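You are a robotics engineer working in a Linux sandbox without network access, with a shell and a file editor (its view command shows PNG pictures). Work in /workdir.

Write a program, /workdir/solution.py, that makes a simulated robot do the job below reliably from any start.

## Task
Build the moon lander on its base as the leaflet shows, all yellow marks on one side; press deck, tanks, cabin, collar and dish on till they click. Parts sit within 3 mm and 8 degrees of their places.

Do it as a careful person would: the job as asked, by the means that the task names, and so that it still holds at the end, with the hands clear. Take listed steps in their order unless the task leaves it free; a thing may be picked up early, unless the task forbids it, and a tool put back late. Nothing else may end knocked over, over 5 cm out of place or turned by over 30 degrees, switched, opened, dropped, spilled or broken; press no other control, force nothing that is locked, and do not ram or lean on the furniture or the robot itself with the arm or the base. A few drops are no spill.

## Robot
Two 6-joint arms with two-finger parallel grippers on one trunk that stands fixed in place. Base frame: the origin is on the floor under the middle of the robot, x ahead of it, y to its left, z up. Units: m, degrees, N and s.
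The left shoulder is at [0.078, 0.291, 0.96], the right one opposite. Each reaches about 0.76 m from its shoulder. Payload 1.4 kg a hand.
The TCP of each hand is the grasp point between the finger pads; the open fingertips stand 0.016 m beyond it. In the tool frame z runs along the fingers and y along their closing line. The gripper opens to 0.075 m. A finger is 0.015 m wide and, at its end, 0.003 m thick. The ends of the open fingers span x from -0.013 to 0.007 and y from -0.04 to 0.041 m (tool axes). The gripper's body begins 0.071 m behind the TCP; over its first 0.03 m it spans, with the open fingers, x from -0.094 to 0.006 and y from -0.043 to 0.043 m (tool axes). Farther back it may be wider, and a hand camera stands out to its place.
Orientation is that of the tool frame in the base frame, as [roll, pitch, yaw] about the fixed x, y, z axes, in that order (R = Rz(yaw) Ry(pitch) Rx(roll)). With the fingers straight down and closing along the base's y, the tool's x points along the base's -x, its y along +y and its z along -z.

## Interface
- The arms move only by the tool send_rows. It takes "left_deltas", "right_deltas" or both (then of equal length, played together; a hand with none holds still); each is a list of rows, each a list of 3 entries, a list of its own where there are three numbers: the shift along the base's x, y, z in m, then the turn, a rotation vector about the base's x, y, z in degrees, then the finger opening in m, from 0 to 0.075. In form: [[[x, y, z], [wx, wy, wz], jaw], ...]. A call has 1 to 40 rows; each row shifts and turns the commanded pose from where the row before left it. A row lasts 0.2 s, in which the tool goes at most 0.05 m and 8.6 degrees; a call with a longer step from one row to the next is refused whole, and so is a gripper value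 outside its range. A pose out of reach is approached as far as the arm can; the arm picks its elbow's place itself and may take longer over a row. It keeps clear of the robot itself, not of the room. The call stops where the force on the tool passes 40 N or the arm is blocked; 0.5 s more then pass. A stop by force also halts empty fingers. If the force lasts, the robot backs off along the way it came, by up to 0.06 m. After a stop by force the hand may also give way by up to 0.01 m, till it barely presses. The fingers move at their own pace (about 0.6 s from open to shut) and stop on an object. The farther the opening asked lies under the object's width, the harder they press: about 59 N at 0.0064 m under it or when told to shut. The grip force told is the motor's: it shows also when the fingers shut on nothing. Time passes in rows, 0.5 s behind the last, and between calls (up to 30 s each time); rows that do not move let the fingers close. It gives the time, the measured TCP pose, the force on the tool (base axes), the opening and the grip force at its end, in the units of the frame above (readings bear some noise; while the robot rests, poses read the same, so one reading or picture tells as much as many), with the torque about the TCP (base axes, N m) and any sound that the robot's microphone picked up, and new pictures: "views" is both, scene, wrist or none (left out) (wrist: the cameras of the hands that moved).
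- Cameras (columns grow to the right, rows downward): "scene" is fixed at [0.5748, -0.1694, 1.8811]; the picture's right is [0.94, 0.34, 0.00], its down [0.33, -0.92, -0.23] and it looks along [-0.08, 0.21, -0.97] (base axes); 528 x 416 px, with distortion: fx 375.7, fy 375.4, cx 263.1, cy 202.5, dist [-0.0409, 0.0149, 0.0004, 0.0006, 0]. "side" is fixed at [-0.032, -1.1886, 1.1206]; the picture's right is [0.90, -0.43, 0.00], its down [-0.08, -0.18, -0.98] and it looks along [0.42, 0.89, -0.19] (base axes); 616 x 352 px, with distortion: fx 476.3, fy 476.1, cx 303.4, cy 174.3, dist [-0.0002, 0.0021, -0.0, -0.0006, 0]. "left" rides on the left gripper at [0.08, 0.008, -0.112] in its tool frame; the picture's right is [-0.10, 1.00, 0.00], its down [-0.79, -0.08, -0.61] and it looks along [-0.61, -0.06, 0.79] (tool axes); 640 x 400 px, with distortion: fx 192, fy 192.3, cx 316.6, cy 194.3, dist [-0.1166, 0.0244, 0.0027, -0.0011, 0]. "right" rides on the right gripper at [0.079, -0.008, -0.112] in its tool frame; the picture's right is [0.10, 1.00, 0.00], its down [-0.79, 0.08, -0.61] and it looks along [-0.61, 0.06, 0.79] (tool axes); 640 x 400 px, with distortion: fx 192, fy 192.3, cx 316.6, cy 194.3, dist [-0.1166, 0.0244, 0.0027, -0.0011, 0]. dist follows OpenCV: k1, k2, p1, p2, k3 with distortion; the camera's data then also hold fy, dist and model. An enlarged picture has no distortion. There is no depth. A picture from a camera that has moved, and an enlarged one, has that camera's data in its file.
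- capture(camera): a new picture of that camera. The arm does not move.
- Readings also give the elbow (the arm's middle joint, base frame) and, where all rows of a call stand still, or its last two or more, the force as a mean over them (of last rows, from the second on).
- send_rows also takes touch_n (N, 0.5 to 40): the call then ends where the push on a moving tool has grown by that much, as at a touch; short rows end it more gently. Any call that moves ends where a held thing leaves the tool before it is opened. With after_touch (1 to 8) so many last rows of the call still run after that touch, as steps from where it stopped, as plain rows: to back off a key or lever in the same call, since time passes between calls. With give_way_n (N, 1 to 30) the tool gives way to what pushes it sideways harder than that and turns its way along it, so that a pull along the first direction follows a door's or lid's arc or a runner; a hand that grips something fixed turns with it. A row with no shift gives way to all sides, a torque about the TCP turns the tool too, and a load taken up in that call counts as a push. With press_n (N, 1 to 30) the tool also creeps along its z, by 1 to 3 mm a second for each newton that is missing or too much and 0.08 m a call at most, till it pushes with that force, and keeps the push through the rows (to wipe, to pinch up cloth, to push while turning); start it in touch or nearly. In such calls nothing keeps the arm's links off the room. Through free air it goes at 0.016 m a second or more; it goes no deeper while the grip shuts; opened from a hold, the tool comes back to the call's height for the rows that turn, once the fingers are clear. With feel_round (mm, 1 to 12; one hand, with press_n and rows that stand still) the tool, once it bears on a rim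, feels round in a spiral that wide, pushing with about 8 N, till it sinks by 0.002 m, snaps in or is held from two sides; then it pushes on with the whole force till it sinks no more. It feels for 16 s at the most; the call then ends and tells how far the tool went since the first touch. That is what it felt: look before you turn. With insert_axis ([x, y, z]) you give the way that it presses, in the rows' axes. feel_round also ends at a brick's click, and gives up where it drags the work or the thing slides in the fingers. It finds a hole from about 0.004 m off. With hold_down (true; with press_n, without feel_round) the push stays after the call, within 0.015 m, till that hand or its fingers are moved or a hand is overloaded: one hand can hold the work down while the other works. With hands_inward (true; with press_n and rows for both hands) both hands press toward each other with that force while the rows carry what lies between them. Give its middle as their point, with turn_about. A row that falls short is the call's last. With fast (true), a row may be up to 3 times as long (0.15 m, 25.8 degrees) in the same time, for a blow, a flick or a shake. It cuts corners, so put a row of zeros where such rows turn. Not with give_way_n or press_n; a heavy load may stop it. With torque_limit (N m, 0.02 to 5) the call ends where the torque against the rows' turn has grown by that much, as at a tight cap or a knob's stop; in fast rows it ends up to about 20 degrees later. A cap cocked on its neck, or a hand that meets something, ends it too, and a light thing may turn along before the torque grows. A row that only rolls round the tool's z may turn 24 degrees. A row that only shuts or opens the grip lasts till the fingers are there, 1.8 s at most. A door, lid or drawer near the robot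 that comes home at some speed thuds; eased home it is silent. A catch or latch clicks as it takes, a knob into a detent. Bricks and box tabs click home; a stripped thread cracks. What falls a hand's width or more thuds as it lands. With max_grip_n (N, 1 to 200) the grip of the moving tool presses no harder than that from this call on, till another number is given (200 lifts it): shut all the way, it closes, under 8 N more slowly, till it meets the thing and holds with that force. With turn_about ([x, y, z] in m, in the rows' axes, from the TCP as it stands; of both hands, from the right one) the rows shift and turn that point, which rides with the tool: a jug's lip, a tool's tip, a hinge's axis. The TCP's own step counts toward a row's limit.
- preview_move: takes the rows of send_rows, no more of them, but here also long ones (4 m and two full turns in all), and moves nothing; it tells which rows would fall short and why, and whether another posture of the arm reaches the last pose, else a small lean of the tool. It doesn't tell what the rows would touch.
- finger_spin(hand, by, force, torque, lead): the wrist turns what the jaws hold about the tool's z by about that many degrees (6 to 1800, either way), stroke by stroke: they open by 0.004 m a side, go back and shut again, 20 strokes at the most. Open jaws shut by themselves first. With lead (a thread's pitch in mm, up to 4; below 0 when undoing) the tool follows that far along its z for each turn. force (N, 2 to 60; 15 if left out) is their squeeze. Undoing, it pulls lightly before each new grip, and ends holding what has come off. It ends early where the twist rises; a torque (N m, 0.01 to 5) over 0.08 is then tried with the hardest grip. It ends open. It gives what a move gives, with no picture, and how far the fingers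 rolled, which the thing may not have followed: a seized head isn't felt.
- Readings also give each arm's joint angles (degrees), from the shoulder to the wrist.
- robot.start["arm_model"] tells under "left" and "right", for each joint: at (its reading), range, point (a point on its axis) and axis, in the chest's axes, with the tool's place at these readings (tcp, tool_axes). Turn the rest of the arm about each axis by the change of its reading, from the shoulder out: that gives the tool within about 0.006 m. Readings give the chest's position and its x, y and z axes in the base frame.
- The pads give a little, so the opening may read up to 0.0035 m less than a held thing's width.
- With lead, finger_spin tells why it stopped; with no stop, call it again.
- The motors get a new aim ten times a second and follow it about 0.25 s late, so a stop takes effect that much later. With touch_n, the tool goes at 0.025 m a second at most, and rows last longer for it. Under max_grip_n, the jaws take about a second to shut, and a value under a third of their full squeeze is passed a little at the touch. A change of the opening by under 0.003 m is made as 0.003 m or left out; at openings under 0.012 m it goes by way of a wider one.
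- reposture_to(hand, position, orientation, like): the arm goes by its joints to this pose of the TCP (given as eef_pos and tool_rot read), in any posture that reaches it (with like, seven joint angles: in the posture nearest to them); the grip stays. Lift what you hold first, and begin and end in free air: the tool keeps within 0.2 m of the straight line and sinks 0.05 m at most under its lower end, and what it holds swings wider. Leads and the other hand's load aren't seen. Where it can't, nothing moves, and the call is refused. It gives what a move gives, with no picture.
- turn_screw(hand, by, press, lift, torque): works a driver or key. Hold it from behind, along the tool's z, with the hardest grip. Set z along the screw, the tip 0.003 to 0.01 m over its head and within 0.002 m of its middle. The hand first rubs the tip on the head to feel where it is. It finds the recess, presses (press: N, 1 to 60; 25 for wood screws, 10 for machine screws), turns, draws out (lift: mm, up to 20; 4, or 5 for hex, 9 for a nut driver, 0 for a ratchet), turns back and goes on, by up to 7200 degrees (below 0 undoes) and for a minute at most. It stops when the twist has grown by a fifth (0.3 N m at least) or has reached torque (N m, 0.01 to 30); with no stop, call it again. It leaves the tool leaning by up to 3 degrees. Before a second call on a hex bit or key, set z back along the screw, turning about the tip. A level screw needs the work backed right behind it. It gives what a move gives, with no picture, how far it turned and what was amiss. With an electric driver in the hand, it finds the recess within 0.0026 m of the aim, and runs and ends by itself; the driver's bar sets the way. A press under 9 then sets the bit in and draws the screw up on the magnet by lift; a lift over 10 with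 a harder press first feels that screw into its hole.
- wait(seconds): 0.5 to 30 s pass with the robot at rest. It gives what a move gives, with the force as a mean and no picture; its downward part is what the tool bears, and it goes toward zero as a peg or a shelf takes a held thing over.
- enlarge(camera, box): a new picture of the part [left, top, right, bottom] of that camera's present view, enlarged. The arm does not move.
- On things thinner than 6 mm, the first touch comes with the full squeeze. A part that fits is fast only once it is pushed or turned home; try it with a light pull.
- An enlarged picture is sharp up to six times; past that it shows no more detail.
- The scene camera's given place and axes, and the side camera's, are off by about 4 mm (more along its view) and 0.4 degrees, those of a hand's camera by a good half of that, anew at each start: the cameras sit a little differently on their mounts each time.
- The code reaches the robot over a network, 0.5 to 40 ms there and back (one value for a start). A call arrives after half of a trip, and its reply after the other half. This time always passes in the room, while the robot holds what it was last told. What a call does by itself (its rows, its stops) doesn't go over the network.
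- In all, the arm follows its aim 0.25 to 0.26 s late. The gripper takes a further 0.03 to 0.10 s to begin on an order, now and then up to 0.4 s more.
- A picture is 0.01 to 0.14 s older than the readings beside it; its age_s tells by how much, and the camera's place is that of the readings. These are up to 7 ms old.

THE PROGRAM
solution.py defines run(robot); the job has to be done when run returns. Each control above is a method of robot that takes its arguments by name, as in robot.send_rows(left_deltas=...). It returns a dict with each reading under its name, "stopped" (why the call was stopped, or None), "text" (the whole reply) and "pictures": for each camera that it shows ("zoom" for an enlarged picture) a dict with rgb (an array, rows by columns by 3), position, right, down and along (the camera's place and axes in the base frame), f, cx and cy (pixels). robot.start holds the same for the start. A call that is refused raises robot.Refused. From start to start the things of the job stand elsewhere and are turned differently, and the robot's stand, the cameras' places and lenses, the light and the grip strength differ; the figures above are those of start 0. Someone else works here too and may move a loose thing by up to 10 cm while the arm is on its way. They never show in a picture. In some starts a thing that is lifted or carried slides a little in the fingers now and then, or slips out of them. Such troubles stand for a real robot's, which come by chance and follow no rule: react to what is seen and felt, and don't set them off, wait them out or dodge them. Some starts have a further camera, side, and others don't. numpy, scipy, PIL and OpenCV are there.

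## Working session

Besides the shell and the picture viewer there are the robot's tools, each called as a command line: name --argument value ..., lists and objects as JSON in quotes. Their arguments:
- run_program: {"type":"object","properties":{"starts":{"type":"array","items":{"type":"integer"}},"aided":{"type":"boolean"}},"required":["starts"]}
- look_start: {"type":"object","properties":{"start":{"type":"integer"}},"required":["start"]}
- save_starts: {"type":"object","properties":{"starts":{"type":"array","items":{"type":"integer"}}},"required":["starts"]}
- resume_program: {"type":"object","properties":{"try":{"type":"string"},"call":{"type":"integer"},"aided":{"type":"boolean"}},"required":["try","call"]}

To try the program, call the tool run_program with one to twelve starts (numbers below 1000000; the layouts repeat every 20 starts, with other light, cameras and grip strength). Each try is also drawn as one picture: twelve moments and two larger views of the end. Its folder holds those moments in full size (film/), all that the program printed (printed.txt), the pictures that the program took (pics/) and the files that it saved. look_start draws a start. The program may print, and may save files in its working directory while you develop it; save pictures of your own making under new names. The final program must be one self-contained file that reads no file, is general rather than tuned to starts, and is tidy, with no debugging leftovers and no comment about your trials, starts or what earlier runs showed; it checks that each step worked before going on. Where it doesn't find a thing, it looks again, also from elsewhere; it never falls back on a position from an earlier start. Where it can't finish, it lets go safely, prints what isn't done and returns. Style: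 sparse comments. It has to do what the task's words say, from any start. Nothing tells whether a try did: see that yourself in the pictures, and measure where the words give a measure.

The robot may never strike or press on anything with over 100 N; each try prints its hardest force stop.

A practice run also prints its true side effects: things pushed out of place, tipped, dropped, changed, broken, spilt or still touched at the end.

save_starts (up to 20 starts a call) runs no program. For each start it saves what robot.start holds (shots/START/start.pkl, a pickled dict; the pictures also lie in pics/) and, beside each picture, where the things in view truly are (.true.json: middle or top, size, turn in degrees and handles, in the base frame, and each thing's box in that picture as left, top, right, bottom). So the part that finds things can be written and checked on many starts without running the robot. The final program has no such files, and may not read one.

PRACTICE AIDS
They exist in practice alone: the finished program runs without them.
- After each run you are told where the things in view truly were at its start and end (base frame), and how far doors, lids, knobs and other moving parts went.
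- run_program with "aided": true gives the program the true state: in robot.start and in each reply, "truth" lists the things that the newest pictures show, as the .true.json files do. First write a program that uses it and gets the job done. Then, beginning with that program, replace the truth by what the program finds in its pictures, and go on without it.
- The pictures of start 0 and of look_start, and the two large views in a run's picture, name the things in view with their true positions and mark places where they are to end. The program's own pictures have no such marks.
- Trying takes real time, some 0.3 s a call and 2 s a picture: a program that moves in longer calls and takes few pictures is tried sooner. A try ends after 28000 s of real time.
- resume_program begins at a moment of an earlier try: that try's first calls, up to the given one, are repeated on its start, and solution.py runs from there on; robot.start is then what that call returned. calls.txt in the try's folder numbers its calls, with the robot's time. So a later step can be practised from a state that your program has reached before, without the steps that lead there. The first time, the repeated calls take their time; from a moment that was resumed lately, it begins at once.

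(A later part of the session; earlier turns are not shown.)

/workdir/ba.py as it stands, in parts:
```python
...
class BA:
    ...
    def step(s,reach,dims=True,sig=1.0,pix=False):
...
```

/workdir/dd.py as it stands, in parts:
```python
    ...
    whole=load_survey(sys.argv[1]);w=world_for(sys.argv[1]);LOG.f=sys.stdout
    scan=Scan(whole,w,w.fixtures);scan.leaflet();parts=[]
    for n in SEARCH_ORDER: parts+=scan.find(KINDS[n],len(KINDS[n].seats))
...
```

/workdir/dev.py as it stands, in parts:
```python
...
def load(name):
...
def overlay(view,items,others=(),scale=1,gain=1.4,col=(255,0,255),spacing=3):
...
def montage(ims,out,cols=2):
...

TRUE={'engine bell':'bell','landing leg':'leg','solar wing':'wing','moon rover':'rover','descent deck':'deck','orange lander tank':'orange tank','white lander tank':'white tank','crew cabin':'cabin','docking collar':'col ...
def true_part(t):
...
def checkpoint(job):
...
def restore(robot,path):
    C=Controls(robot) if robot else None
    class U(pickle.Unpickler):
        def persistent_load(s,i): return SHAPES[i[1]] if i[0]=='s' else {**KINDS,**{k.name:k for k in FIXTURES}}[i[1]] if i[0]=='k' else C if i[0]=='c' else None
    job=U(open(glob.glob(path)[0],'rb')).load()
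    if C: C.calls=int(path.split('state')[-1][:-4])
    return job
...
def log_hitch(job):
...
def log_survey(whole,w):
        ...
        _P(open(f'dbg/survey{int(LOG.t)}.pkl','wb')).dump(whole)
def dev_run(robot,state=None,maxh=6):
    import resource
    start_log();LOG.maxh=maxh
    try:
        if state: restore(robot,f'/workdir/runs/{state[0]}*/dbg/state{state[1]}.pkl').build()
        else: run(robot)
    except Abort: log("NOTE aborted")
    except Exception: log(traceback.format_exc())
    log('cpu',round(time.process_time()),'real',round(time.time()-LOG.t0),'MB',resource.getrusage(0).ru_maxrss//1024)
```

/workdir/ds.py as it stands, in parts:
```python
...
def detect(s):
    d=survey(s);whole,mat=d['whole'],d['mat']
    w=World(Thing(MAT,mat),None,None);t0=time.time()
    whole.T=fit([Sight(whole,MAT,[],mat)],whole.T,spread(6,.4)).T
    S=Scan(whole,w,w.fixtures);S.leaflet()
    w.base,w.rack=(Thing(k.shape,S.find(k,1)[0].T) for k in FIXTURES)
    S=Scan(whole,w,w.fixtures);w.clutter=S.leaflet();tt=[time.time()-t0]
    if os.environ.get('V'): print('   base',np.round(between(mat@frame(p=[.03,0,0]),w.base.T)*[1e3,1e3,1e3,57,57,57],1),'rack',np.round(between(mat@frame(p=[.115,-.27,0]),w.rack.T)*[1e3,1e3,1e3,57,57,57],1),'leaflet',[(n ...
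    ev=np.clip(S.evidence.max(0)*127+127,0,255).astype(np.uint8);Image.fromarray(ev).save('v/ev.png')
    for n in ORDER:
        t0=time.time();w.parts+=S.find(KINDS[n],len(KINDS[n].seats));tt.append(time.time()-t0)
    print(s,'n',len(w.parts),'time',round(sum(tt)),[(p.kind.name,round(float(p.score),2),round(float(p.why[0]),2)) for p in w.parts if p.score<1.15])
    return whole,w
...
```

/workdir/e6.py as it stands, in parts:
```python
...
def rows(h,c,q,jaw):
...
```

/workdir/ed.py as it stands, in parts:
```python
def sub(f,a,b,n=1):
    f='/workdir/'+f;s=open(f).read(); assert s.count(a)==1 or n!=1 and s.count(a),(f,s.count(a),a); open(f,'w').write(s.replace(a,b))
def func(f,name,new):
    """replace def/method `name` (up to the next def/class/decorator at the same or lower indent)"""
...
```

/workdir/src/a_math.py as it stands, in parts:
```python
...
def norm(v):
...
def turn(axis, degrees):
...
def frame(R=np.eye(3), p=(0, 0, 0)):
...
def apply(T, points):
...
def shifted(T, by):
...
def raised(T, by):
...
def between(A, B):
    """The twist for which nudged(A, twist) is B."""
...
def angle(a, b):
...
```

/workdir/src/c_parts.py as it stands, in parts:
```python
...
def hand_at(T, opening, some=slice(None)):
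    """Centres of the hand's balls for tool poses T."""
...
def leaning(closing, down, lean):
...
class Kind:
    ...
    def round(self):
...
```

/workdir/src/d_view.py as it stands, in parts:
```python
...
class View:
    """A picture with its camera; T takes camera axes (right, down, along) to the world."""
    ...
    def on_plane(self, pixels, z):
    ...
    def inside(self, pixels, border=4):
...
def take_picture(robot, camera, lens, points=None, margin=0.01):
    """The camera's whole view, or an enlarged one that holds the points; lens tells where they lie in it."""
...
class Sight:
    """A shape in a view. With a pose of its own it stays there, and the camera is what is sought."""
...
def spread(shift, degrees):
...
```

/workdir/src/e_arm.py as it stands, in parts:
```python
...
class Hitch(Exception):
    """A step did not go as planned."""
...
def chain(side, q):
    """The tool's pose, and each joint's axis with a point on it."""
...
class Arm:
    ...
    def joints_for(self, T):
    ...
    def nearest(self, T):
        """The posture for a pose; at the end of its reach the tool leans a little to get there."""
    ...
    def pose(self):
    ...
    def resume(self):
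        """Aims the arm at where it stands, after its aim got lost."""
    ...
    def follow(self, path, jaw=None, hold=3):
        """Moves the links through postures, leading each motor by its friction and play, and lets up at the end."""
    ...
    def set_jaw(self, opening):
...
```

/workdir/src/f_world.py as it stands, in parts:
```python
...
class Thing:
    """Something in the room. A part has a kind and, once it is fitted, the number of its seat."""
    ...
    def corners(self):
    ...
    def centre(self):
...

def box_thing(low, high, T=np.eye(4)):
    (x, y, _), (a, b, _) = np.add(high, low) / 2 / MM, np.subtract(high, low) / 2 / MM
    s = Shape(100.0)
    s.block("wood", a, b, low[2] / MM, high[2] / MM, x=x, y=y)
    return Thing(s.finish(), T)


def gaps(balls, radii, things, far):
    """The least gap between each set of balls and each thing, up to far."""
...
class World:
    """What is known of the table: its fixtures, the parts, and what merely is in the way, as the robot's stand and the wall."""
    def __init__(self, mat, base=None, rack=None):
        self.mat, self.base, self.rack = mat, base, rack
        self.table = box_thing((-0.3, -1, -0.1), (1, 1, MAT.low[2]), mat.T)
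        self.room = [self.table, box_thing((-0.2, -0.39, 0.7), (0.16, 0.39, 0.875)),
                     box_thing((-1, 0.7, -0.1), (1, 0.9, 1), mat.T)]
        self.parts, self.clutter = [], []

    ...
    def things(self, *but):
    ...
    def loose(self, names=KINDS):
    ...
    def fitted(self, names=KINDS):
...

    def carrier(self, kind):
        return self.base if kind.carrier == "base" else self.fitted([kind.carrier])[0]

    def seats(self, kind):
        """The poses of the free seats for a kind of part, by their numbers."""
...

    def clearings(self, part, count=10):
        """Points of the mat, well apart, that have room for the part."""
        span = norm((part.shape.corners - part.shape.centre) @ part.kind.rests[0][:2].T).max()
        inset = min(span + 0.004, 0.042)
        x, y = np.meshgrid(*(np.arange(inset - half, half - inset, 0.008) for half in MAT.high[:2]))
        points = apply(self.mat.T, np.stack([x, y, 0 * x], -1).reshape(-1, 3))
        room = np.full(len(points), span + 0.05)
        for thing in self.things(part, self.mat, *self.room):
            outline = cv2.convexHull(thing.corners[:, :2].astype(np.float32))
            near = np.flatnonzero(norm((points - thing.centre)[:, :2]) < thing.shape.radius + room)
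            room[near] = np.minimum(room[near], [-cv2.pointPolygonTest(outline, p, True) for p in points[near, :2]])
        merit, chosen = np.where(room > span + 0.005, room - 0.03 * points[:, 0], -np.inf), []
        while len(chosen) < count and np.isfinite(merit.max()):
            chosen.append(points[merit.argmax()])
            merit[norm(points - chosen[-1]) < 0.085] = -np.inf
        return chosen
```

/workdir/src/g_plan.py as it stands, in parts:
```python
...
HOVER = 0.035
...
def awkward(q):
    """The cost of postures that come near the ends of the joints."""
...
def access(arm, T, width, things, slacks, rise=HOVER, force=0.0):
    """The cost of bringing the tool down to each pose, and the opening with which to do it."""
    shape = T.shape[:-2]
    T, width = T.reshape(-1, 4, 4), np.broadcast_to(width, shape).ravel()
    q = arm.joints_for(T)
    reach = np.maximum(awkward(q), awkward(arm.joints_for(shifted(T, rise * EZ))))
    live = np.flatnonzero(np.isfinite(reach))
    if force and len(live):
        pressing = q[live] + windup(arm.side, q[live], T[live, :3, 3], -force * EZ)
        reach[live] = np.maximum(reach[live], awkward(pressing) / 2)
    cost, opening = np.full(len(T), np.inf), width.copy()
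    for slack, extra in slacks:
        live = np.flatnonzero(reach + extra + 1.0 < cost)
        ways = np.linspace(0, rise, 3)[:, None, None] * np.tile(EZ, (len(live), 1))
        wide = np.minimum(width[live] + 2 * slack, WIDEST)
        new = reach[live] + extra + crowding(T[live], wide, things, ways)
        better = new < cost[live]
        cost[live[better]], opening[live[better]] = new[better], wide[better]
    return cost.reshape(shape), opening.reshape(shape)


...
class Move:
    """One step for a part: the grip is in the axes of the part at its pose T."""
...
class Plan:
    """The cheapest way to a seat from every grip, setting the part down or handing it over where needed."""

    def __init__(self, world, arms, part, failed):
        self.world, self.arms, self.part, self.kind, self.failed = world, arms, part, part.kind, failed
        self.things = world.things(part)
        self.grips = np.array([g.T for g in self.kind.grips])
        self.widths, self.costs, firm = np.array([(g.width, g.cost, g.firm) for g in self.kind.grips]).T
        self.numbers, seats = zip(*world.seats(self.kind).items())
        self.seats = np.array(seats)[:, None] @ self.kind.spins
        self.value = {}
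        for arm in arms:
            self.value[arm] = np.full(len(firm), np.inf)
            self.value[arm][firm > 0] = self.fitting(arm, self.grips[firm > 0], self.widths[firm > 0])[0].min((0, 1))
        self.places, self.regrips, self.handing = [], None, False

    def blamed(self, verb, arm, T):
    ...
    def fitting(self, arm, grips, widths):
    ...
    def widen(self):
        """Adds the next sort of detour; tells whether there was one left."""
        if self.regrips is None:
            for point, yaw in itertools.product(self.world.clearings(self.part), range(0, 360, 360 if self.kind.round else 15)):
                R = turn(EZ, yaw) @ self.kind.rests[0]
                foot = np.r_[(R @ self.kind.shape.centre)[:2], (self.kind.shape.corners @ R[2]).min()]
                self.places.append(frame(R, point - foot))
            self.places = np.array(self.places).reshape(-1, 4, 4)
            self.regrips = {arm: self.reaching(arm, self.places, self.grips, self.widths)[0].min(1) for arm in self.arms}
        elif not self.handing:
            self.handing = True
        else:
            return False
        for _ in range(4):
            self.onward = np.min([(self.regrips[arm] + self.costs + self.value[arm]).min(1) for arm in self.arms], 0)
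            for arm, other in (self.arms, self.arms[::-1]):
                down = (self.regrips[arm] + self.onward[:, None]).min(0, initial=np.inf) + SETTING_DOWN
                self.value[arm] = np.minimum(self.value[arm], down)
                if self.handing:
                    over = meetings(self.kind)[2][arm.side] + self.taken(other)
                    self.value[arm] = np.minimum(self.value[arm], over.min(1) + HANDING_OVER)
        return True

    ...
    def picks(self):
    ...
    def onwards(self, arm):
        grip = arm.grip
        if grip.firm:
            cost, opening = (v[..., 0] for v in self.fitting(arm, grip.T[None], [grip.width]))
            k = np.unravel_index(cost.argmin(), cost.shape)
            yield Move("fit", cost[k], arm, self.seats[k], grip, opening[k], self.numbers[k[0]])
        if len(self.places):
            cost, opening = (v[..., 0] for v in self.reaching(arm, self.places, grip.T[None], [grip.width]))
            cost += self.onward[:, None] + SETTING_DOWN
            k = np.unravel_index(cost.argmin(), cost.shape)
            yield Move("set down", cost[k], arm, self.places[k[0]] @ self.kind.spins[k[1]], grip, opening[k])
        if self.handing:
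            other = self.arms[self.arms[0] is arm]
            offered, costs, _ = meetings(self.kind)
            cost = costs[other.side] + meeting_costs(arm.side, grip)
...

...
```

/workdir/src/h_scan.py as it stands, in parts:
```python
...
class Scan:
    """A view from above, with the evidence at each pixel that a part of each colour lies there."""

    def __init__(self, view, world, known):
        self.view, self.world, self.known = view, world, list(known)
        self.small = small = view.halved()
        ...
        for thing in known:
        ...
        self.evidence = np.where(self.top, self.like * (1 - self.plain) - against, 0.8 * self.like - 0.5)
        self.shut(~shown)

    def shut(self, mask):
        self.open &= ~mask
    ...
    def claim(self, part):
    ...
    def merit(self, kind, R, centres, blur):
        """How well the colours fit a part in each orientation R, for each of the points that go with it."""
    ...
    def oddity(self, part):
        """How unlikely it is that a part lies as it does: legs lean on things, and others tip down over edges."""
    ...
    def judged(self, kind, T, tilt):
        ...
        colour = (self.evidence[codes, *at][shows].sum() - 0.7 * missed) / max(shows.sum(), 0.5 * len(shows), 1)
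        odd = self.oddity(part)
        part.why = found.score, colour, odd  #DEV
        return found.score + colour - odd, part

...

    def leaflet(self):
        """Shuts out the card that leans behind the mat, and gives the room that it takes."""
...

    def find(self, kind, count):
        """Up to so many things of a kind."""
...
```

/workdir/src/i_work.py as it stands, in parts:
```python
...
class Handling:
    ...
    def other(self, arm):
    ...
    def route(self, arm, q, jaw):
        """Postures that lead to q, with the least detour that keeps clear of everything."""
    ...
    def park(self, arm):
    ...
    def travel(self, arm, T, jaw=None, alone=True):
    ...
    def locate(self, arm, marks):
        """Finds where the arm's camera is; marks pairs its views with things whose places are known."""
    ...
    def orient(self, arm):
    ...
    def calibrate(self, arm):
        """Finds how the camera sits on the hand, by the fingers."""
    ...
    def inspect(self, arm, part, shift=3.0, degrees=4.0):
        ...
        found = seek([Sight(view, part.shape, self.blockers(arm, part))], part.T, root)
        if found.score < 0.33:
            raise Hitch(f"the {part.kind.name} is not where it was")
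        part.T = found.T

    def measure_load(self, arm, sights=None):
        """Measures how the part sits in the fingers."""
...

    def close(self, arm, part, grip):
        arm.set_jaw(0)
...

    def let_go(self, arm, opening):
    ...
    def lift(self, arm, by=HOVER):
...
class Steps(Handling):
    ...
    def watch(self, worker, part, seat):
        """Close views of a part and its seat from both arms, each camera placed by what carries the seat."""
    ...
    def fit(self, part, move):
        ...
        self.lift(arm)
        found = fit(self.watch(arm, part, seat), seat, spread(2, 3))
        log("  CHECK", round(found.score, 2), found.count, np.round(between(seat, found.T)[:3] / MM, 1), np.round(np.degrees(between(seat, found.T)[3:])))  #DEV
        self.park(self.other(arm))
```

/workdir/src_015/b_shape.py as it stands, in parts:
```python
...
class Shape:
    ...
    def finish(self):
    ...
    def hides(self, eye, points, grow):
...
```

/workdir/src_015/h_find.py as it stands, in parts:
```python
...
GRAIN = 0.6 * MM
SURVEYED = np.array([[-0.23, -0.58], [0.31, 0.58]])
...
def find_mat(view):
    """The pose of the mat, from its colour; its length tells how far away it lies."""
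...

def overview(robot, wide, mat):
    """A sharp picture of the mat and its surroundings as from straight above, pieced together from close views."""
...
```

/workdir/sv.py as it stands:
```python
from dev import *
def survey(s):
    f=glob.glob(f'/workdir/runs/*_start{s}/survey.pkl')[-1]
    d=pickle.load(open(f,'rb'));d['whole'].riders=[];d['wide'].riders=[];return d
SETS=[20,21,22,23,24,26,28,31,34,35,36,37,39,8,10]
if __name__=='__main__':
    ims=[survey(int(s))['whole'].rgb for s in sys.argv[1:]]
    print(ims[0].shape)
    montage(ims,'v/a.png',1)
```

```bash
cd /workdir && cp -r src src_016b && cat > src/j_job.py <<'E'


# ---------------------------------------------------------------- the job

SEARCH_ORDER = ("deck", "cabin", "wing", "bell", "dish", "orange tank", "white tank", "rover", "collar", "leg")
LOOKOUTS = ((0.33, 0.16, 1.04, 0), (0.34, 0.42, 1.04, 15))


class Job(Steps):
    """Works through the leaflet, and gets over what goes wrong."""

    def __init__(self, robot):
        super().__init__(robot)
        self.plan, self.failed, self.upset = None, [], False

    @property
    def holder(self):
        return next((arm for arm in self.arms if arm.part), None)

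    def search(self, camera, wide, doubted=()):
        """Adds to the world what a camera shows of the things still missing; gives the room taken by the leaflet."""
        world, whole = self.world, overview(self.robot, camera, wide, self.world.mat.T)
        for kind in FIXTURES:
            for thing in [] if getattr(world, kind.name) else Scan(whole, world, [world.mat]).find(kind, 1):
                setattr(world, kind.name, Thing(thing.shape, thing.T))
        scan = Scan(whole, world, world.fixtures + world.fitted(), doubted)
        for part in world.loose():
            if not any(part is arm.part for arm in self.arms):
                scan.claim(part)
        for name in SEARCH_ORDER:
            world.parts += scan.find(KINDS[name], world.missing([name]))
        log_survey(whole, world)  #DEV
        return scan.leaflet

    def survey(self):
        """Finds the loose parts anew from above."""
        wide = take_picture(self.robot, "scene", None)
        world = self.world = self.world or World(Thing(MAT, find_mat(wide)))
        world.parts, self.plan = world.fitted() + [arm.part for arm in self.arms if arm.part], None
        world.clutter = self.search("scene", wide, world.doubted)

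    def look_again(self, names):
        """Looks with the hands' cameras, from place after place, while something is missing."""
        for (x, y, z, yaw), arm in itertools.product(LOOKOUTS, self.arms):
            if self.world.missing(names) or not (self.world.base and self.world.rack):
                self.travel(arm, frame(leaning(turn(EZ, yaw * arm.side) @ EY, -EZ, 28), (x, -y * arm.side, z)))
                self.orient(arm)
                self.search(arm.name, arm.picture())

    def begin(self):
        for arm in self.arms:
            arm.resume()
            arm.follow([PARK], 0.05, hold=0)
        self.survey()
        self.look_again(KINDS)
        if not (self.world.base and self.world.rack):
            raise Hitch("the base and the rack are not both in view")
        for arm in self.arms:
            above = apply(self.world.mat.T, np.array([-0.03, -0.16 * arm.side, 0.13]))
            self.travel(arm, frame(leaning(turn(EZ, 15 * arm.side) @ EY, -EZ, 20), above), 0.05)
            self.calibrate(arm)

    def first_move(self, parts, names):
        """A move for the uppermost of the parts that can be got at. Those of other steps are only put aside."""
        for part in sorted(parts, key=lambda part: -part.centre[2]):
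            self.plan = Plan(self.world, self.arms, part, self.failed, names)
            move = self.plan.next_move(self.holder)
            if move:
                return move
            self.stuck.append(self.plan)

    def next_move(self, names):
        holder, plan, self.stuck = self.holder, self.plan, []
        if plan and (plan.part is holder.part if holder else plan.part in self.world.loose(names)):
            move = plan.next_move(holder)
            if move:
                return move
        if not holder and not self.world.loose(names):
            self.look_again(names)
        move = self.first_move([holder.part] if holder else self.world.loose(names), names)
        for plan in [] if holder else itertools.islice(self.stuck, 6):
            move = move or self.first_move(plan.blockers(), names)
        if not move:
            raise Hitch(f"there is no way on with the {holder.part.kind.name if holder else ' or '.join(names)}")
        return move

    def advance(self, names):
        checkpoint(self)  #DEV
        move = self.next_move(names)
        part = self.plan.part
        log("==", part.kind.name, move.verb, move.arm.name, round(move.cost, 1), "q", np.round(move.arm.joints_for(move.T @ move.grip.T)), "grip", np.round(move.grip.T[:3, 3] / MM), np.round(move.grip.T[:3, 2], 1), np.round(move.grip.T[:3, 1], 1), "call", self.robot.calls)  #DEV
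        try:
            getattr(self, move.verb.replace(" ", "_"))(part, move)
        except Hitch:
            self.failed.append((move.verb, move.arm, move.T @ move.grip.T))
            raise

    def recover(self):
        """Gets the hands clear, and finds out what they hold and where everything lies."""
        if self.watcher:
            self.park(self.watcher)
        for arm in self.arms:
            if arm.part and arm.width < max(arm.grip.width - 0.0045, 0.0007):
                arm.part = arm.grip = None
            if not arm.part and arm.jaw < arm.width + 0.002:
                arm.set_jaw(arm.width + 0.008)
            if abs(arm.q - PARK).max() > 5:
                with contextlib.suppress(Hitch):
                    self.lift(arm)
        if self.holder:
            with contextlib.suppress(Hitch):
                return self.measure_load(self.holder)
        self.clear_off()
        self.survey()

    def clear_off(self):
        for arm in self.arms:
            self.park(arm)

    def persist(self, step, done=lambda: True, patience=12):
        """Takes a step again and again till it is done, recovering from each hitch."""
        for _ in range(3 * patience):
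            try:
                if self.upset and self.world:
                    self.recover()
                self.upset = False
                step()
            except Hitch as hitch:
                log_hitch(self)  #DEV
                self.upset, patience = True, patience - 1
                if not patience:
                    raise
                print("Trying again:", hitch)
            else:
                if done():
                    return
        raise Hitch("the moves lead nowhere")

    def add_part(self, names):
        count = len(self.world.fitted(names))
        self.persist(lambda: len(self.world.fitted(names)) > count or self.advance(names),
                     lambda: len(self.world.fitted(names)) > count)

    def review(self):
        """Looks the lander over from both sides, and gives the parts that are not in their places."""
        built, views = self.world.fitted(), []
        for arm in self.arms:
            eye = apply(self.world.base.T, np.array([-0.19, -0.13 * arm.side, 0.15]))
            self.travel(arm, frame(leaning(turn(EZ, 25 * arm.side) @ EY, -EZ, 25), eye))
            self.orient(arm)
            view = arm.picture(np.vstack([part.corners for part in built]))
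            self.locate(arm, [(view, [self.world.base] + built)])
            views.append((view, arm))
        self.amiss = [part for part in built if not self.in_place(part, [Sight(view, part.shape, self.blockers(arm, part))
                                                                         for view, arm in views])]

    def build(self):
        for names in STEPS:
            while len(self.world.fitted(names)) < sum(len(KINDS[name].seats) for name in names):
                self.add_part(names)
        self.persist(self.review, patience=3)

    def put_away(self):
        """Sets down what a hand still holds, or at least lowers it to the mat before letting go."""
        with contextlib.suppress(Hitch):
            self.plan = None
            self.persist(lambda: self.holder and self.advance(()), lambda: not self.holder, 2)
        arm = self.holder
        for point in self.world.clearings(arm.part) if arm else ():
            T = frame(leaning(EY, -EZ, 20))
            low = np.vstack([hand_at(T, arm.width), apply(T @ inv(arm.grip.T), arm.part.shape.corners)])[:, 2].min()
            with contextlib.suppress(Hitch):
                self.travel(arm, shifted(T, point + (HOVER - low) * EZ))
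                self.lift(arm, 0.003 - HOVER)
                self.let_go(arm, arm.width + 0.012)
                return self.lift(arm)

    def left_to_do(self):
        done = [part.kind.name for part in self.world.fitted() if part not in self.amiss] if self.world else []
        return [name for name, kind in KINDS.items() for _ in kind.seats[done.count(name):]]


def run(robot):
    job = Job(robot)
    try:
        job.persist(job.begin, patience=3)
        job.build()
    except Hitch as hitch:
        print("Giving up:", hitch)
    if job.world:
        job.put_away()
        with contextlib.suppress(Hitch):
            job.persist(job.clear_off, patience=3)
    left = job.left_to_do()
    print("Not fitted: " + ", ".join(left) if left else "The lander is built.")
E
cat > /tmp/e.py <<'E'
import sys;sys.path.insert(0,'/workdir')
from ed import *
sub('src/j_job.py','self.plan, self.failed, self.upset = None, [], False','self.plan, self.failed, self.stuck, self.amiss, self.upset = None, [], [], [], False')
sub('src/j_job.py','"""Looks the lander over from both sides, and gives the parts that are not in their places."""','"""Looks the lander over from both sides, and notes the parts that are not in their places."""')
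# world
sub('src/f_world.py','self.parts, self.clutter = [], []','self.parts, self.clutter, self.doubted = [], [], []')
sub('src/f_world.py','''    def carrier(self, kind):''','''    def missing(self, names):
        return sum(len(KINDS[name].seats) for name in names) - len(self.loose(names) + self.fitted(names))

    def carrier(self, kind):''')
sub('src/f_world.py','''

def box_thing(''','''
    def off(self, T):
        """By how much the part's middle is shifted, and the part turned, at another pose."""
        turned = angle(self.T[:3, 2], T[:3, 2]) if self.kind.round else np.degrees(norm(between(self.T, T)[3:]))
        return np.array([norm(apply(T, self.shape.centre) - self.centre), turned])


def box_thing(''')
# overview
func('src/h_find.py','overview','''
def overview(robot, camera, wide, mat):
    """A sharp picture of the mat and its surroundings as from straight above, pieced together from close views."""
    (x0, y0), (x1, y1) = SURVEYED
    size = (np.array([y1 - y0, x1 - x0]) // GRAIN).astype(int)
    x, y, height = apply(inv(mat), wide.T[:3, 3])
    picture = dict(rgb=np.zeros((size[1], size[0], 3), np.uint8), position=wide.T[:3, 3], f=height / GRAIN,
                   right=-mat[:3, 1], down=-mat[:3, 0], along=-mat[:3, 2], cx=(y1 - y) / GRAIN, cy=(x1 - x) / GRAIN)
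    whole, done = View(picture), np.zeros(size[::-1], np.uint8)
    pixels = np.stack(np.meshgrid(np.arange(16, size[0], 32), np.arange(16, size[1], 32)), -1)
    grid, free = whole.on_plane(pixels, mat[2, 3]), np.ones(pixels.shape[:2], bool)
    for shape, T, grow in wide.riders:
        free.flat &= ~shape.hides(inv(T)[:3, 3], apply(inv(wide.T @ T), grid), grow + 0.004)
    wanted = wide.pixels(grid[free.ravel()])
    wanted, tile = wanted[wide.inside(wanted, 1)], np.round(wide.size / 4.6)
    while len(wanted):
        row = wanted[wanted[:, 1] < wanted[:, 1].min() + tile[1] - 10]
        corner = np.floor([row[:, 0].min() - 5, row[:, 1].min() - 5]).clip(0, wide.size - tile)
        last = np.where(corner + tile < wide.size, corner + tile - 4, wide.size)
        wanted = wanted[(wanted >= last).any(1) | (wanted < corner).any(1)]
        close = View(robot("enlarge", camera=camera, box=[int(v) for v in np.r_[corner, corner + tile]])["pictures"]["zoom"])
        (left, top), (right, bottom) = corner.astype(int), (corner + tile).astype(int)
        exposed = cv2.convertScaleAbs(close.rgb, alpha=wide.rgb[top:bottom, left:right].mean() / close.rgb.mean())
        warp = whole.matrix @ whole.T[:3, :3].T @ wide.T[:3, :3] @ np.linalg.inv(close.matrix)
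        inner = cv2.distanceTransform(np.pad(np.ones(close.size[::-1] - 2, np.uint8), 1), cv2.DIST_C, 3).clip(0, 255)
        inner, rgb = (cv2.warpPerspective(image, warp, size.tolist()) for image in (inner.astype(np.uint8), exposed))
        whole.rgb[inner > done], done = rgb[inner > done], np.maximum(inner, done)
    whole.rgb[cv2.resize(free.astype(np.uint8), size.tolist()) == 0] = 0
    whole.T = fit([Sight(whole, MAT, [], mat)], whole.T, spread(6, 0.4)).T
    return whole
''')
sub('src/h_find.py',"free.flat &= ~shape.hides(inv(T)[:3, 3], apply(inv(wide.T @ T), grid), grow + 0.004)","free &= ~shape.hides(inv(T)[:3, 3], apply(inv(wide.T @ T), grid), grow + 0.004).reshape(free.shape)")
# scan
sub('src/h_scan.py','''    def __init__(self, view, world, known):
        self.view, self.world, self.known = view, world, list(known)''','''    def __init__(self, view, world, known, doubted=()):
        self.view, self.world, self.known, self.doubted = view, world, list(known), doubted''')
sub('src/h_scan.py','''        self.shut(~shown)
''','''        self.shut(~shown)
        self.leaflet = self.shut_leaflet()
''')
sub('src/h_scan.py','def leaflet(self):','def shut_leaflet(self):')
sub('src/h_scan.py','''        odd = self.oddity(part)
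''','''        odd = self.oddity(part) + 0.3 * sum(was.kind is kind and (was.off(part.T) < (0.012, 25)).all() for was in self.doubted)
''')
# plan
sub('src/g_plan.py','''    """The cheapest way to a seat from every grip, setting the part down or handing it over where needed."""

    def __init__(self, world, arms, part, failed):
        self.world, self.arms, self.part, self.kind, self.failed = world, arms, part, part.kind, failed
''','''    """The cheapest way to a seat from every grip, setting the part down or handing it over where needed.
    A part whose turn has not come is only put aside, away from those that are due."""

    def __init__(self, world, arms, part, failed, due):
        self.world, self.arms, self.part, self.kind, self.failed = world, arms, part, part.kind, failed
        self.aside = part.kind.name not in due
        self.shunned = [other.centre for other in world.loose(due) + [part]] * self.aside
''')
sub('src/g_plan.py','''        self.numbers, seats = zip(*world.seats(self.kind).items())
        self.seats = np.array(seats)[:, None] @ self.kind.spins
        self.value = {}
        for arm in arms:
            self.value[arm] = np.full(len(firm), np.inf)
            self.value[arm][firm > 0] = self.fitting(arm, self.grips[firm > 0], self.widths[firm > 0])[0].min((0, 1))
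''','''        self.value = {arm: np.full(len(firm), np.inf) for arm in arms}
        if not self.aside:
            self.numbers, seats = zip(*world.seats(self.kind).items())
            self.seats = np.array(seats)[:, None] @ self.kind.spins
            for arm in arms:
                self.value[arm][firm > 0] = self.fitting(arm, self.grips[firm > 0], self.widths[firm > 0])[0].min((0, 1))
''')
sub('src/g_plan.py','''            for point, yaw in itertools.product(self.world.clearings(self.part), range(0, 360, 360 if self.kind.round else 15)):
''','''            clearings = self.world.clearings(self.part, self.shunned)
            for point, yaw in itertools.product(clearings, range(0, 360, 360 if self.kind.round else 15)):
''')
sub('src/g_plan.py','''            self.onward = np.min([(self.regrips[arm] + self.costs + self.value[arm]).min(1) for arm in self.arms], 0)
''','''            self.onward = np.min([self.regrips[arm] + self.costs + (0 if self.aside else self.value[arm]) for arm in self.arms], (0, 2))
''')
sub('src/g_plan.py','''        if grip.firm:
            cost, opening = (v[..., 0] for v in self.fitting(arm, grip.T[None], [grip.width]))
            k = np.unravel_index(cost.argmin(), cost.shape)
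            yield Move("fit", cost[k], arm, self.seats[k], grip, opening[k], self.numbers[k[0]])
''','''        if grip.firm and not self.aside:
            cost, opening = self.fitting(arm, frame(turn(grip.T[:3, 1], [0, -2.5, 2.5])) @ grip.T, [grip.width])
            k = np.unravel_index((cost + [0, 1.5, 1.5]).argmin(), cost.shape)
            yield Move("fit", cost[k], arm, self.seats[k[:2]], grip, opening[k], self.numbers[k[0]])
''')
open('/workdir/src/g_plan.py','a').write('''
    def blockers(self):
        """The fewest loose neighbours without which the part could be picked up."""
        near = sorted(self.world.loose(), key=lambda other: norm(other.centre - self.part.centre))[1:5]
        for some in itertools.chain(*(itertools.combinations(near, count) for count in (1, 2, 3, 4))):
            self.things = self.world.things(self.part, *some)
            if any(np.isfinite(move.cost) for move in self.picks()):
                return some
        return ()
''')
sub('src/f_world.py','''    def clearings(self, part, count=10):
        """Points of the mat, well apart, that have room for the part."""''','''    def clearings(self, part, shunned=(), count=10):
        """Points of the mat, well apart and away from the shunned ones, that have room for the part."""''')
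sub('src/f_world.py','''        while len(chosen) < count''','''        for point in shunned:
            merit[norm(points - point) < 0.1 + span] -= 0.1
        while len(chosen) < count''')
# work
sub('src/i_work.py','''        q = arm.joints_for(T)
        if not np.isfinite(q).all():
            raise Hitch(f"the {arm.name} arm cannot reach")
        arm.follow(self.route(arm, q, arm.width if jaw is None else jaw), jaw)''','''        arm.follow(self.route(arm, arm.nearest(T), arm.width if jaw is None else jaw), jaw)''')
sub('src/i_work.py','''        if found.score < 0.33:
            raise Hitch(f"the {part.kind.name} is not where it was")''','''        if found.score < 0.33:
            self.world.doubted.append(copy.copy(part))
            raise Hitch(f"the {part.kind.name} is not where it was")''')
sub('src/i_work.py','''        found = fit(self.watch(arm, part, seat), seat, spread(2, 3))
        log("  CHECK", round(found.score, 2), found.count, np.round(between(seat, found.T)[:3] / MM, 1), np.round(np.degrees(between(seat, found.T)[3:])))  #DEV
        self.park(self.other(arm))''','''        if not kind.clicks and not self.in_place(part, self.watch(arm, part, seat)):
            part.seat = None
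            raise Hitch(f"the {kind.name} did not stay on its seat")
        self.park(self.other(arm))''')
sub('src/i_work.py','''    def close(self, arm, part, grip):''','''    def in_place(self, part, sights):
        """Whether the part sits where it should, as far as the sights show it."""
        found = fit(sights, part.T, spread(1.5, 2.5))
        log("  CHECK", part.kind.name, round(found.score, 2), found.count, np.round(part.off(found.T) / [MM, 1], 1))  #DEV
        return found.count < 60 or found.score > 0.2 and (part.off(found.T) < (0.003, 8)).all()

    def close(self, arm, part, grip):''')
E
python /tmp/e.py && python -c "import dev"; grep -n "def hides" -A22 src/b_shape.py
```

```text
112:    def hides(self, eye, points, grow):
113-        hidden = np.zeros(len(points), bool)
114-        rays, to = unit(points - eye), self.centre - eye
115-        near = np.flatnonzero(norm(to - np.maximum(rays @ to, 0)[:, None] * rays) < self.radius + abs(grow))
116-        if len(near):
117-            hidden[near] = np.any([s.entry(eye, points[near] - eye, grow) < 1 for s in self.solids], 0)
118-        return hidden
119-
120-    def cast(self, eye, rays):
121-        """Where the rays from the eye meet the shape, as multiples of them, and its colour there."""
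122-        entries = np.array([s.entry(eye, rays) for s in self.solids])
123-        depth, colours = entries.min(0), np.array(self.colours, object)[entries.argmin(0)]
124-        points = eye + rays * np.minimum(depth, 9)[:, None]
125-        for colour, low, high in self.bands:
126-            colours[(low < points[:, 2]) & (points[:, 2] < high)] = colour
127-        for colour, outline, facing in self.patches:
128-            inward = np.cross(facing, np.roll(outline, -1, 0) - outline)
129-            sides = points @ inward.T - (outline * inward).sum(1)
130-            colours[(abs((points - outline[0]) @ facing) < MM) & (abs(np.sign(sides).sum(1)) == len(outline))] = colour
131-        return depth, colours
132-
133-    def distance(self, points):
134-        return np.min([s.distance(points) for s in self.solids], 0)
```

```bash
cd /workdir && cat > /tmp/e.py <<'E'
import sys;sys.path.insert(0,'/workdir')
from ed import *
sub('src/j_job.py','''            if not any(part is arm.part for arm in self.arms):
                scan.claim(part)''','''            scan.claim(part)''')
sub('ds.py','S=Scan(whole,w,w.fixtures);S.leaflet()','S=Scan(whole,w,w.fixtures)')
sub('ds.py','w.clutter=S.leaflet()','w.clutter=S.leaflet')
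sub('dd.py','scan.leaflet();','')
sub('dev.py','    if C: C.calls','''    if isinstance(job,Job):
        job.__dict__={**dict(stuck=[],amiss=[],upset=False),**job.__dict__,'stuck':[]};job.world.__dict__.setdefault('doubted',[])
    if C: C.calls''')
sub('dev.py',"restore(robot,f'/workdir/runs/{state[0]}*/dbg/state{state[1]}.pkl').build()","""
            job=restore(robot,f'/workdir/runs/{state[0]}*/dbg/state{state[1]}.pkl')
            if then: then(job)
            else: job.build()
            finish(job)""".lstrip(' '))
sub('dev.py','def dev_run(robot,state=None,maxh=6):','''def finish(job): job.put_away();job.clear_off();print(job.left_to_do())
def dev_run(robot,state=None,maxh=6,then=None):''')
E
python /tmp/e.py; cat > p3.py <<'E'
from sv import *
class R_: pass
def found_world(s):
    fs=glob.glob(f'/workdir/runs/*_start{s}/dbg/state*.pkl')
    if fs:
        run=sorted(fs)[0].rsplit('/',1)[0]
        w=restore(None,min(glob.glob(run+'/state*.pkl'),key=lambda f:int(f.split('state')[-1][:-4]))).world
        if not w.missing(KINDS) and not w.fitted() and all(getattr(p,'score',2)>.85 for p in w.parts): return w
    M=survey(s)['mat'];w2=World(Thing(MAT,M),Thing(BASE,M@frame(p=[.03,0,0])),Thing(RACK,M@frame(p=[.115,-.27,0])))
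    w2.clutter=[box_thing((0,-.3,0),(.01,.25,.25),M@frame(turn(EY,35),[.2,0,-.009]))]
    w2.parts=[Thing(KINDS[n].shape,T,KINDS[n]) for n,T in pickle.load(open(f'v/parts{s}.pkl','rb'))];return w2
def make_job(s):
    r=R_();r.start=pickle.load(open(f'shots/{s%20}/start.pkl','rb'));job=Job(r);job.world=found_world(s);return job
def sim(s,only=None):
    job=make_job(s);w=job.world;out=[]
    for step in STEPS:
        while w.loose(step):
            t0=time.process_time();txt=[];seat=None;m=None;part=max(w.loose(step),key=lambda p:p.centre[2]);tl=None
            if not only or part.kind.name in only:
              for n in range(12):
                try: m=job.next_move(step)
                except Hitch:
                    m=None;part=job.holder.part if job.holder else part;txt.append(f'NONE@{part.centre.round(2)}');break
                part=job.plan.part;T=m.T@m.grip.T;lean=angle(T[:3,2],-EZ);tl=angle(part.T[:3,2],EZ) if tl is None else tl
                txt.append(f"{m.verb[0]}{m.arm.name[0].upper()}"+(f"<{part.kind.name}>" if job.plan.aside and m.verb=='pick' else '')+(f"{m.cost:.0f}" if n==0 or m.verb=='fit' else '')+(f"/{lean:.0f}" if m.verb=='fit' else ''))
                for a in job.arms: a.part=a.grip=None
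                if m.verb=='fit': seat=m.seat;break
                part.T=m.T
                if m.verb!='set down': m.arm.part,m.arm.grip=part,m.grip
              for a in job.arms: a.part=a.grip=None
              if len(txt)>3 or m is None or m.cost>3 or only: out.append(f"{part.kind.name[:2]}{tl or 0:.0f}:{'-'.join(txt)}"+(f"({time.process_time()-t0:.0f}s)" if time.process_time()-t0>6 else ''))
            S=w.seats(part.kind);seat=list(S)[0] if seat is None else seat;part.T=S[seat];part.seat=seat
    print(s,w.base.T[:2,3].round(2),' '.join(out),flush=True)
if __name__=='__main__':
  for s in eval(sys.argv[1]): sim(s,sys.argv[2:])
E
(python p3.py "[20,21,22,23,24,25,26,28,29]" > o1.txt 2>&1 &  python p3.py "[31,32,34,35,36,37,39,10]" > o2.txt 2>&1; wait); cat o1.txt o2.txt
```

```text
20 [0.54 0.1 ] le91:pR8-sR-pR-fR0/50 le91:pR11-sR-pL-fL0/50 or0:pL<cabin>4-sL-pL-hR-fR0/40(8s)
Traceback (most recent call last):
  File "/workdir/p3.py", line 35, in <module>
    for s in eval(sys.argv[1]): sim(s,sys.argv[2:])
                                ~~~^^^^^^^^^^^^^^^^
  File "/workdir/p3.py", line 21, in sim
    try: m=job.next_move(step)
           ~~~~~~~~~~~~~^^^^^^
  File "/workdir/src/j_job.py", line 79, in next_move
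    move = self.first_move([holder.part] if holder else self.world.loose(names), names)
  File "/workdir/src/j_job.py", line 65, in first_move
    self.plan = Plan(self.world, self.arms, part, self.failed, names)
                ~~~~^^^^^^^^^^^^^^^^^^^^^^^^^^^^^^^^^^^^^^^^^^^^^^^^^
  File "/workdir/src/g_plan.py", line 134, in __init__
    self.things = world.things(part)
                  ~~~~~~~~~~~~^^^^^^
  File "/workdir/src/f_world.py", line 88, in things
    return [t for t in self.fixtures + self.parts + self.clutter + self.room if t not in but]
                                                                   ^^^^^^^^^
AttributeError: 'World' object has no attribute 'room'
31 [0.5 0.1] le92:pL11-sL-pL-fL0/50 le0:NONE@[ 0.57 -0.24  0.75] ca13:pL5-sL-pL-fL0/16 wi0:pR6-sR-pL-fL0/23
32 [ 0.5 -0.1] le91:pR11-sR-pL-fL0/50 ca0:pL4-sL-pR-fR0/16 wi0:pR6-sR-pL-fL0/45
34 [0.51 0.12] le94:pR11-sR-pL-fL0/50
35 [ 0.45 -0.05] le91:pR9-sR-pR-fR0/50 le0:NONE@[ 0.51 -0.24  0.76]
36 [0.61 0.  ] ca0:NONE@[0.74 0.37 0.77](11s)
Traceback (most recent call last):
  File "/workdir/p3.py", line 35, in <module>
    for s in eval(sys.argv[1]): sim(s,sys.argv[2:])
                                ~~~^^^^^^^^^^^^^^^^
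  File "/workdir/p3.py", line 21, in sim
    try: m=job.next_move(step)
           ~~~~~~~~~~~~~^^^^^^
  File "/workdir/src/j_job.py", line 79, in next_move
    move = self.first_move([holder.part] if holder else self.world.loose(names), names)
  File "/workdir/src/j_job.py", line 65, in first_move
    self.plan = Plan(self.world, self.arms, part, self.failed, names)
                ~~~~^^^^^^^^^^^^^^^^^^^^^^^^^^^^^^^^^^^^^^^^^^^^^^^^^
  File "/workdir/src/g_plan.py", line 134, in __init__
    self.things = world.things(part)
                  ~~~~~~~~~~~~^^^^^^
  File "/workdir/src/f_world.py", line 88, in things
    return [t for t in self.fixtures + self.parts + self.clutter + self.room if t not in but]
                                                                   ^^^^^^^^^
AttributeError: 'World' object has no attribute 'room'
```

```bash
cd /workdir && python - <<'E'
from ed import *
sub('p3.py',"for p in w.parts): return w","for p in w.parts):\n            w2=World(w.mat,w.base,w.rack);w2.parts=w.parts;w2.clutter=[c for c in w.clutter if c.shape.high[2]>.2 and c.shape.high[0]<.05];return w2")
E
(python p3.py "[21,22,23,24,25,26]" > o1.txt 2>&1 &  python p3.py "[28,29,37,39,10]" > o2.txt 2>&1; wait); cat o1.txt o2.txt
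python - <<'E'
from p3 import *
ims=[]
for s,c in((31,(.57,-.24,.75)),(35,(.51,-.24,.76)),(36,(.74,.37,.77))):
    d=survey(s);v=d['whole'];w=found_world(s);uv=v.pixels(np.array(c)).astype(int)
    print(s,[(p.kind.name,p.centre.round(3),p.T[2,:3].round(2)) for p in w.parts if norm(p.centre-c)<.09],w.rack.T[:3,3].round(3))
    im=overlay(v,[(p.shape,p.T) for p in w.parts],gain=1.1);im=np.pad(im,((200,200),(200,200),(0,0)))
    ims.append(cv2.resize(im[uv[1]+50:uv[1]+350,uv[0]+50:uv[0]+350],None,fx=1.5,fy=1.5))
montage(ims,'v/a.png',3)
E
```

```text
21 [ 0.5  -0.04] le92:pR10-sR-pR-fR0/50 le91:pR10-sR-pL-fL0/50 wi0:pR5-sR-pL-fL0/35
22 [0.6  0.04] le91:pR9-sR-pR-fR0/50 le92:pR11-sR-pL-fL0/50
23 [ 0.6  -0.01] le91:pR10-sR-pR-fR0/50 le92:pR15-hL-hR-fR2/50 or0:pL4-fL3/50 ca11:pL5-sL-pL-fL0/45
24 [0.6 0.1] le93:pR9-sR-pR-fR0/50 le93:pR9-sR-pL-fL0/50
25 [ 0.61 -0.06] le90:pR12-sR-pR-fR0/50 le92:pR13-sR-pL-fL0/50 le0:NONE@[ 0.64 -0.45  0.75] or0:pL5-sL-pR-fR0/40 wh0:pL8-sL-pR-fR2/45 ca0:pL5-sL-pR-fR0/40
26 [ 0.54 -0.1 ] le91:pR10-sR-pL-fL0/50
28 [ 0.45 -0.  ] 
29 [ 0.54 -0.05] le92:pR12-sR-pR-fR0/50 le91:pR10-sR-pL-fL0/50 ca0:pL4-sL-pR-fR0/29 wi0:pR5-fR4/40
37 [ 0.46 -0.  ] le92:pL12-sL-pL-fL0/50
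39 [ 0.5  -0.11] le98:pR11-sR-pL-fL0/50 wi0:pR7-sR-pL-fL0/45
10 [0.55 0.01] le91:pR9-sR-pR-fR0/50 le91:pR10-sR-pL-fL0/50 wi0:pR6-sR-pL-fL0/45
31 [('leg', array([ 0.566, -0.195,  0.773]), array([-0.  ,  0.01,  1.  ])), ('leg', array([ 0.565, -0.237,  0.752]), array([ 0.6 , -0.69,  0.42]))] [ 0.586 -0.171  0.739]
35 [('leg', array([ 0.512, -0.239,  0.756]), array([-0.02,  1.  , -0.08]))] [ 0.538 -0.32   0.746]
36 [('cabin', array([0.745, 0.369, 0.767]), array([0.17, 0.13, 0.98]))] [ 0.691 -0.268  0.746]
```

View /workdir/v/a.png

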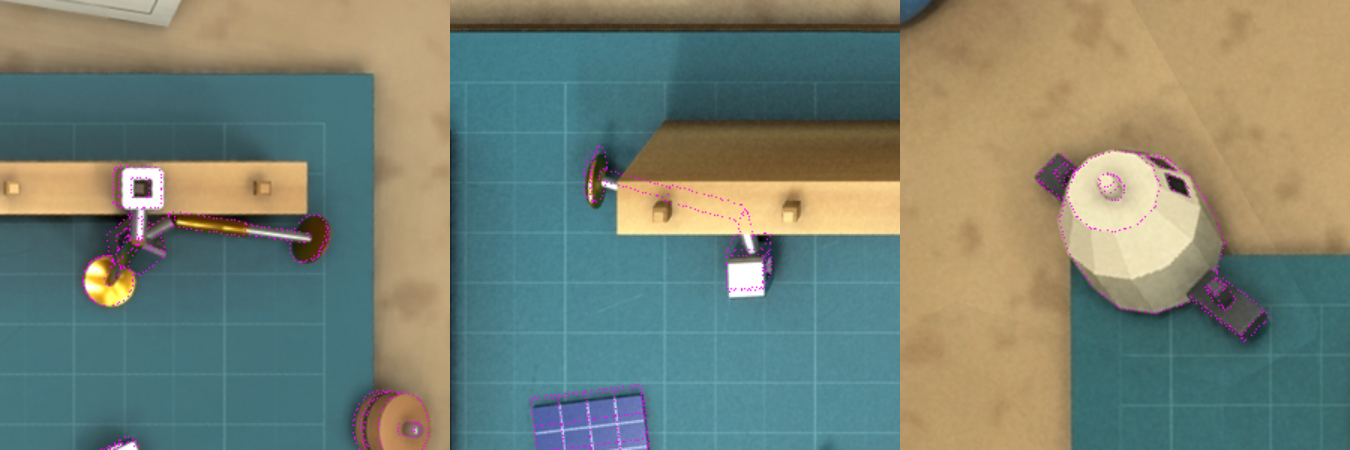

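```bash
cd /workdir && cat > p4.py <<'E'
from p3 import *
def why(s,c,n=6):
    job=make_job(s);w=job.world;part=min(w.parts,key=lambda p:norm(p.centre-c));k=part.kind
    things=[t for t in w.things(part) if not t.kind];rows=[]
    print(s,k.name,part.centre.round(3),'R',part.T[:3,:3].round(2).tolist(),'low',part.corners[:,2].min().round(4),'mat',w.mat.T[2,3].round(4))
    for arm in job.arms:
        for S in k.spins:
          for i,g in enumerate(k.grips):
            T=part.T@S@g.T;q=arm.joints_for(T);r=max(awkward(q),awkward(arm.joints_for(raised(T,HOVER))))
            if T[2,2]>-.3: continue
            balls=hand_at(T,np.array(g.width+.005))+np.linspace(0,HOVER,3)[:,None,None]*EZ
            gp=gaps(balls,RADII,things,.01).min(0)
            own=gaps(hand_at(T,np.array(g.width+.008))+np.linspace(0,HOVER,3)[:,None,None]*EZ,RADII,[part],.01).min()
            rows.append((min(gp.min(),own)-(0 if np.isfinite(r) else .02),i,arm.name[0],round(float(r),1),NAMES.get(things[gp.argmin()].shape,'box'),round(gp.min()/MM,1),'own',round(own/MM,1),'lean',round(angle(T[:3,2],-EZ)),'clos z',round(T[2,1],2),np.round(q)))
    for r in sorted(rows,key=lambda r:-r[0])[:n]: print('  ',*r[1:])
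if __name__=='__main__':
    for s,c in((31,(.565,-.237,.752)),(35,(.51,-.24,.76)),(25,(.64,-.45,.75)),(36,(.74,.37,.77))): why(s,np.array(c))
E
python p4.py; python -c "
from PIL import Image
import glob
im=Image.open(sorted(glob.glob('runs/016_start25/dbg/survey*.jpg'))[0]);im.crop((1250,200,1800,650)).save('v/a.png')"
```

```text
31 leg [ 0.565 -0.237  0.752] R [[0.59, 0.73, 0.35], [-0.54, 0.04, 0.84], [0.6, -0.69, 0.42]] low 0.7387 mat 0.739
   144 r 0.0 rack -0.2 own 2.9 lean 48 clos z -0.7 [ 10.  44. 119. -32.  90. -70.]
   146 r 0.2 rack -1.0 own 1.8 lean 46 clos z 0.7 [  2.  45. 122. -32.  94. 105.]
   145 r 0.0 rack -1.3 own 2.4 lean 60 clos z -0.7 [ -2.  47. 123. -45.  57. -75.]
   147 r 1.9 rack -2.1 own 3.1 lean 46 clos z 0.7 [ 13.  45. 112. -10. 124. 117.]
   96 r 0.0 rack -3.7 own 2.5 lean 48 clos z -0.7 [ 13.  44. 118. -30.  92. -68.]
   98 r 0.3 rack -4.6 own 3.8 lean 46 clos z 0.7 [  5.  44. 121. -30.  96. 107.]
35 leg [ 0.512 -0.239  0.756] R [[1.0, 0.02, 0.03], [0.03, -0.08, -1.0], [-0.02, 1.0, -0.08]] low 0.7459 mat 0.7459
   86 r 0.0 mat 0.5 own 2.7 lean 34 clos z -0.3 [  4.  38. 112.   3.  70. -67.]
   62 r 0.0 mat 0.0 own 2.7 lean 29 clos z 0.08 [  3.  36. 114.   1.  87.   3.]
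   81 r 1.0 rack 0.5 own -0.2 lean 18 clos z 0.3 [  5.  39. 107.  18.  98. 112.]
   102 l 1.3 mat -0.4 own 3.8 lean 58 clos z -0.84 [ 57.  85.  37.  10. 129. 112.]
   102 r 0.0 mat -0.4 own 3.8 lean 58 clos z -0.84 [ 20.  47. 132. -53. 115. -66.]
   63 r 0.0 mat -0.5 own 2.7 lean 41 clos z 0.08 [  3.  33. 128. -22.  88.   4.]
25 leg [ 0.635 -0.447  0.75 ] R [[1.0, -0.07, 0.01], [-0.0, -0.13, -0.99], [0.07, 0.99, -0.13]] low 0.7361 mat 0.7453
   129 r 0.0 mat 0.6 own 3.2 lean 22 clos z 0.36 [-18.  68.  53.  37.  87.  94.]
   128 r 0.1 mat -0.1 own 2.4 lean 32 clos z 0.36 [-24.  75.  46.  39.  65.  88.]
   62 r 0.0 box -0.3 own 1.8 lean 35 clos z 0.13 [-22.  65.  61.  24.  72. -15.]
   133 r 0.0 mat -0.4 own 1.9 lean 25 clos z -0.36 [-12.  68.  52.  37.  80. -80.]
   130 r 0.2 mat -0.5 own 2.9 lean 26 clos z 0.36 [-11.  70.  46.  46. 110. 101.]
   63 r 0.0 box -0.6 own 1.7 lean 47 clos z 0.13 [-23.  58.  82.  -2.  68. -12.]
36 cabin [0.745 0.369 0.767] R [[-0.76, -0.61, 0.21], [0.62, -0.78, -0.0], [0.17, 0.13, 0.98]] low 0.7359 mat 0.7455
   133 l inf mat 10.0 own 4.0 lean 6 clos z 0.08 [nan nan nan nan nan nan]
   133 r inf mat 10.0 own 4.0 lean 6 clos z 0.08 [nan nan nan nan nan nan]
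   137 l inf mat 10.0 own 4.0 lean 29 clos z 0.08 [nan nan nan nan nan nan]
   137 r inf mat 10.0 own 4.0 lean 29 clos z 0.08 [nan nan nan nan nan nan]
   138 l inf mat 10.0 own 4.0 lean 34 clos z 0.08 [nan nan nan nan nan nan]
   138 r inf mat 10.0 own 4.0 lean 34 clos z 0.08 [nan nan nan nan nan nan]
```

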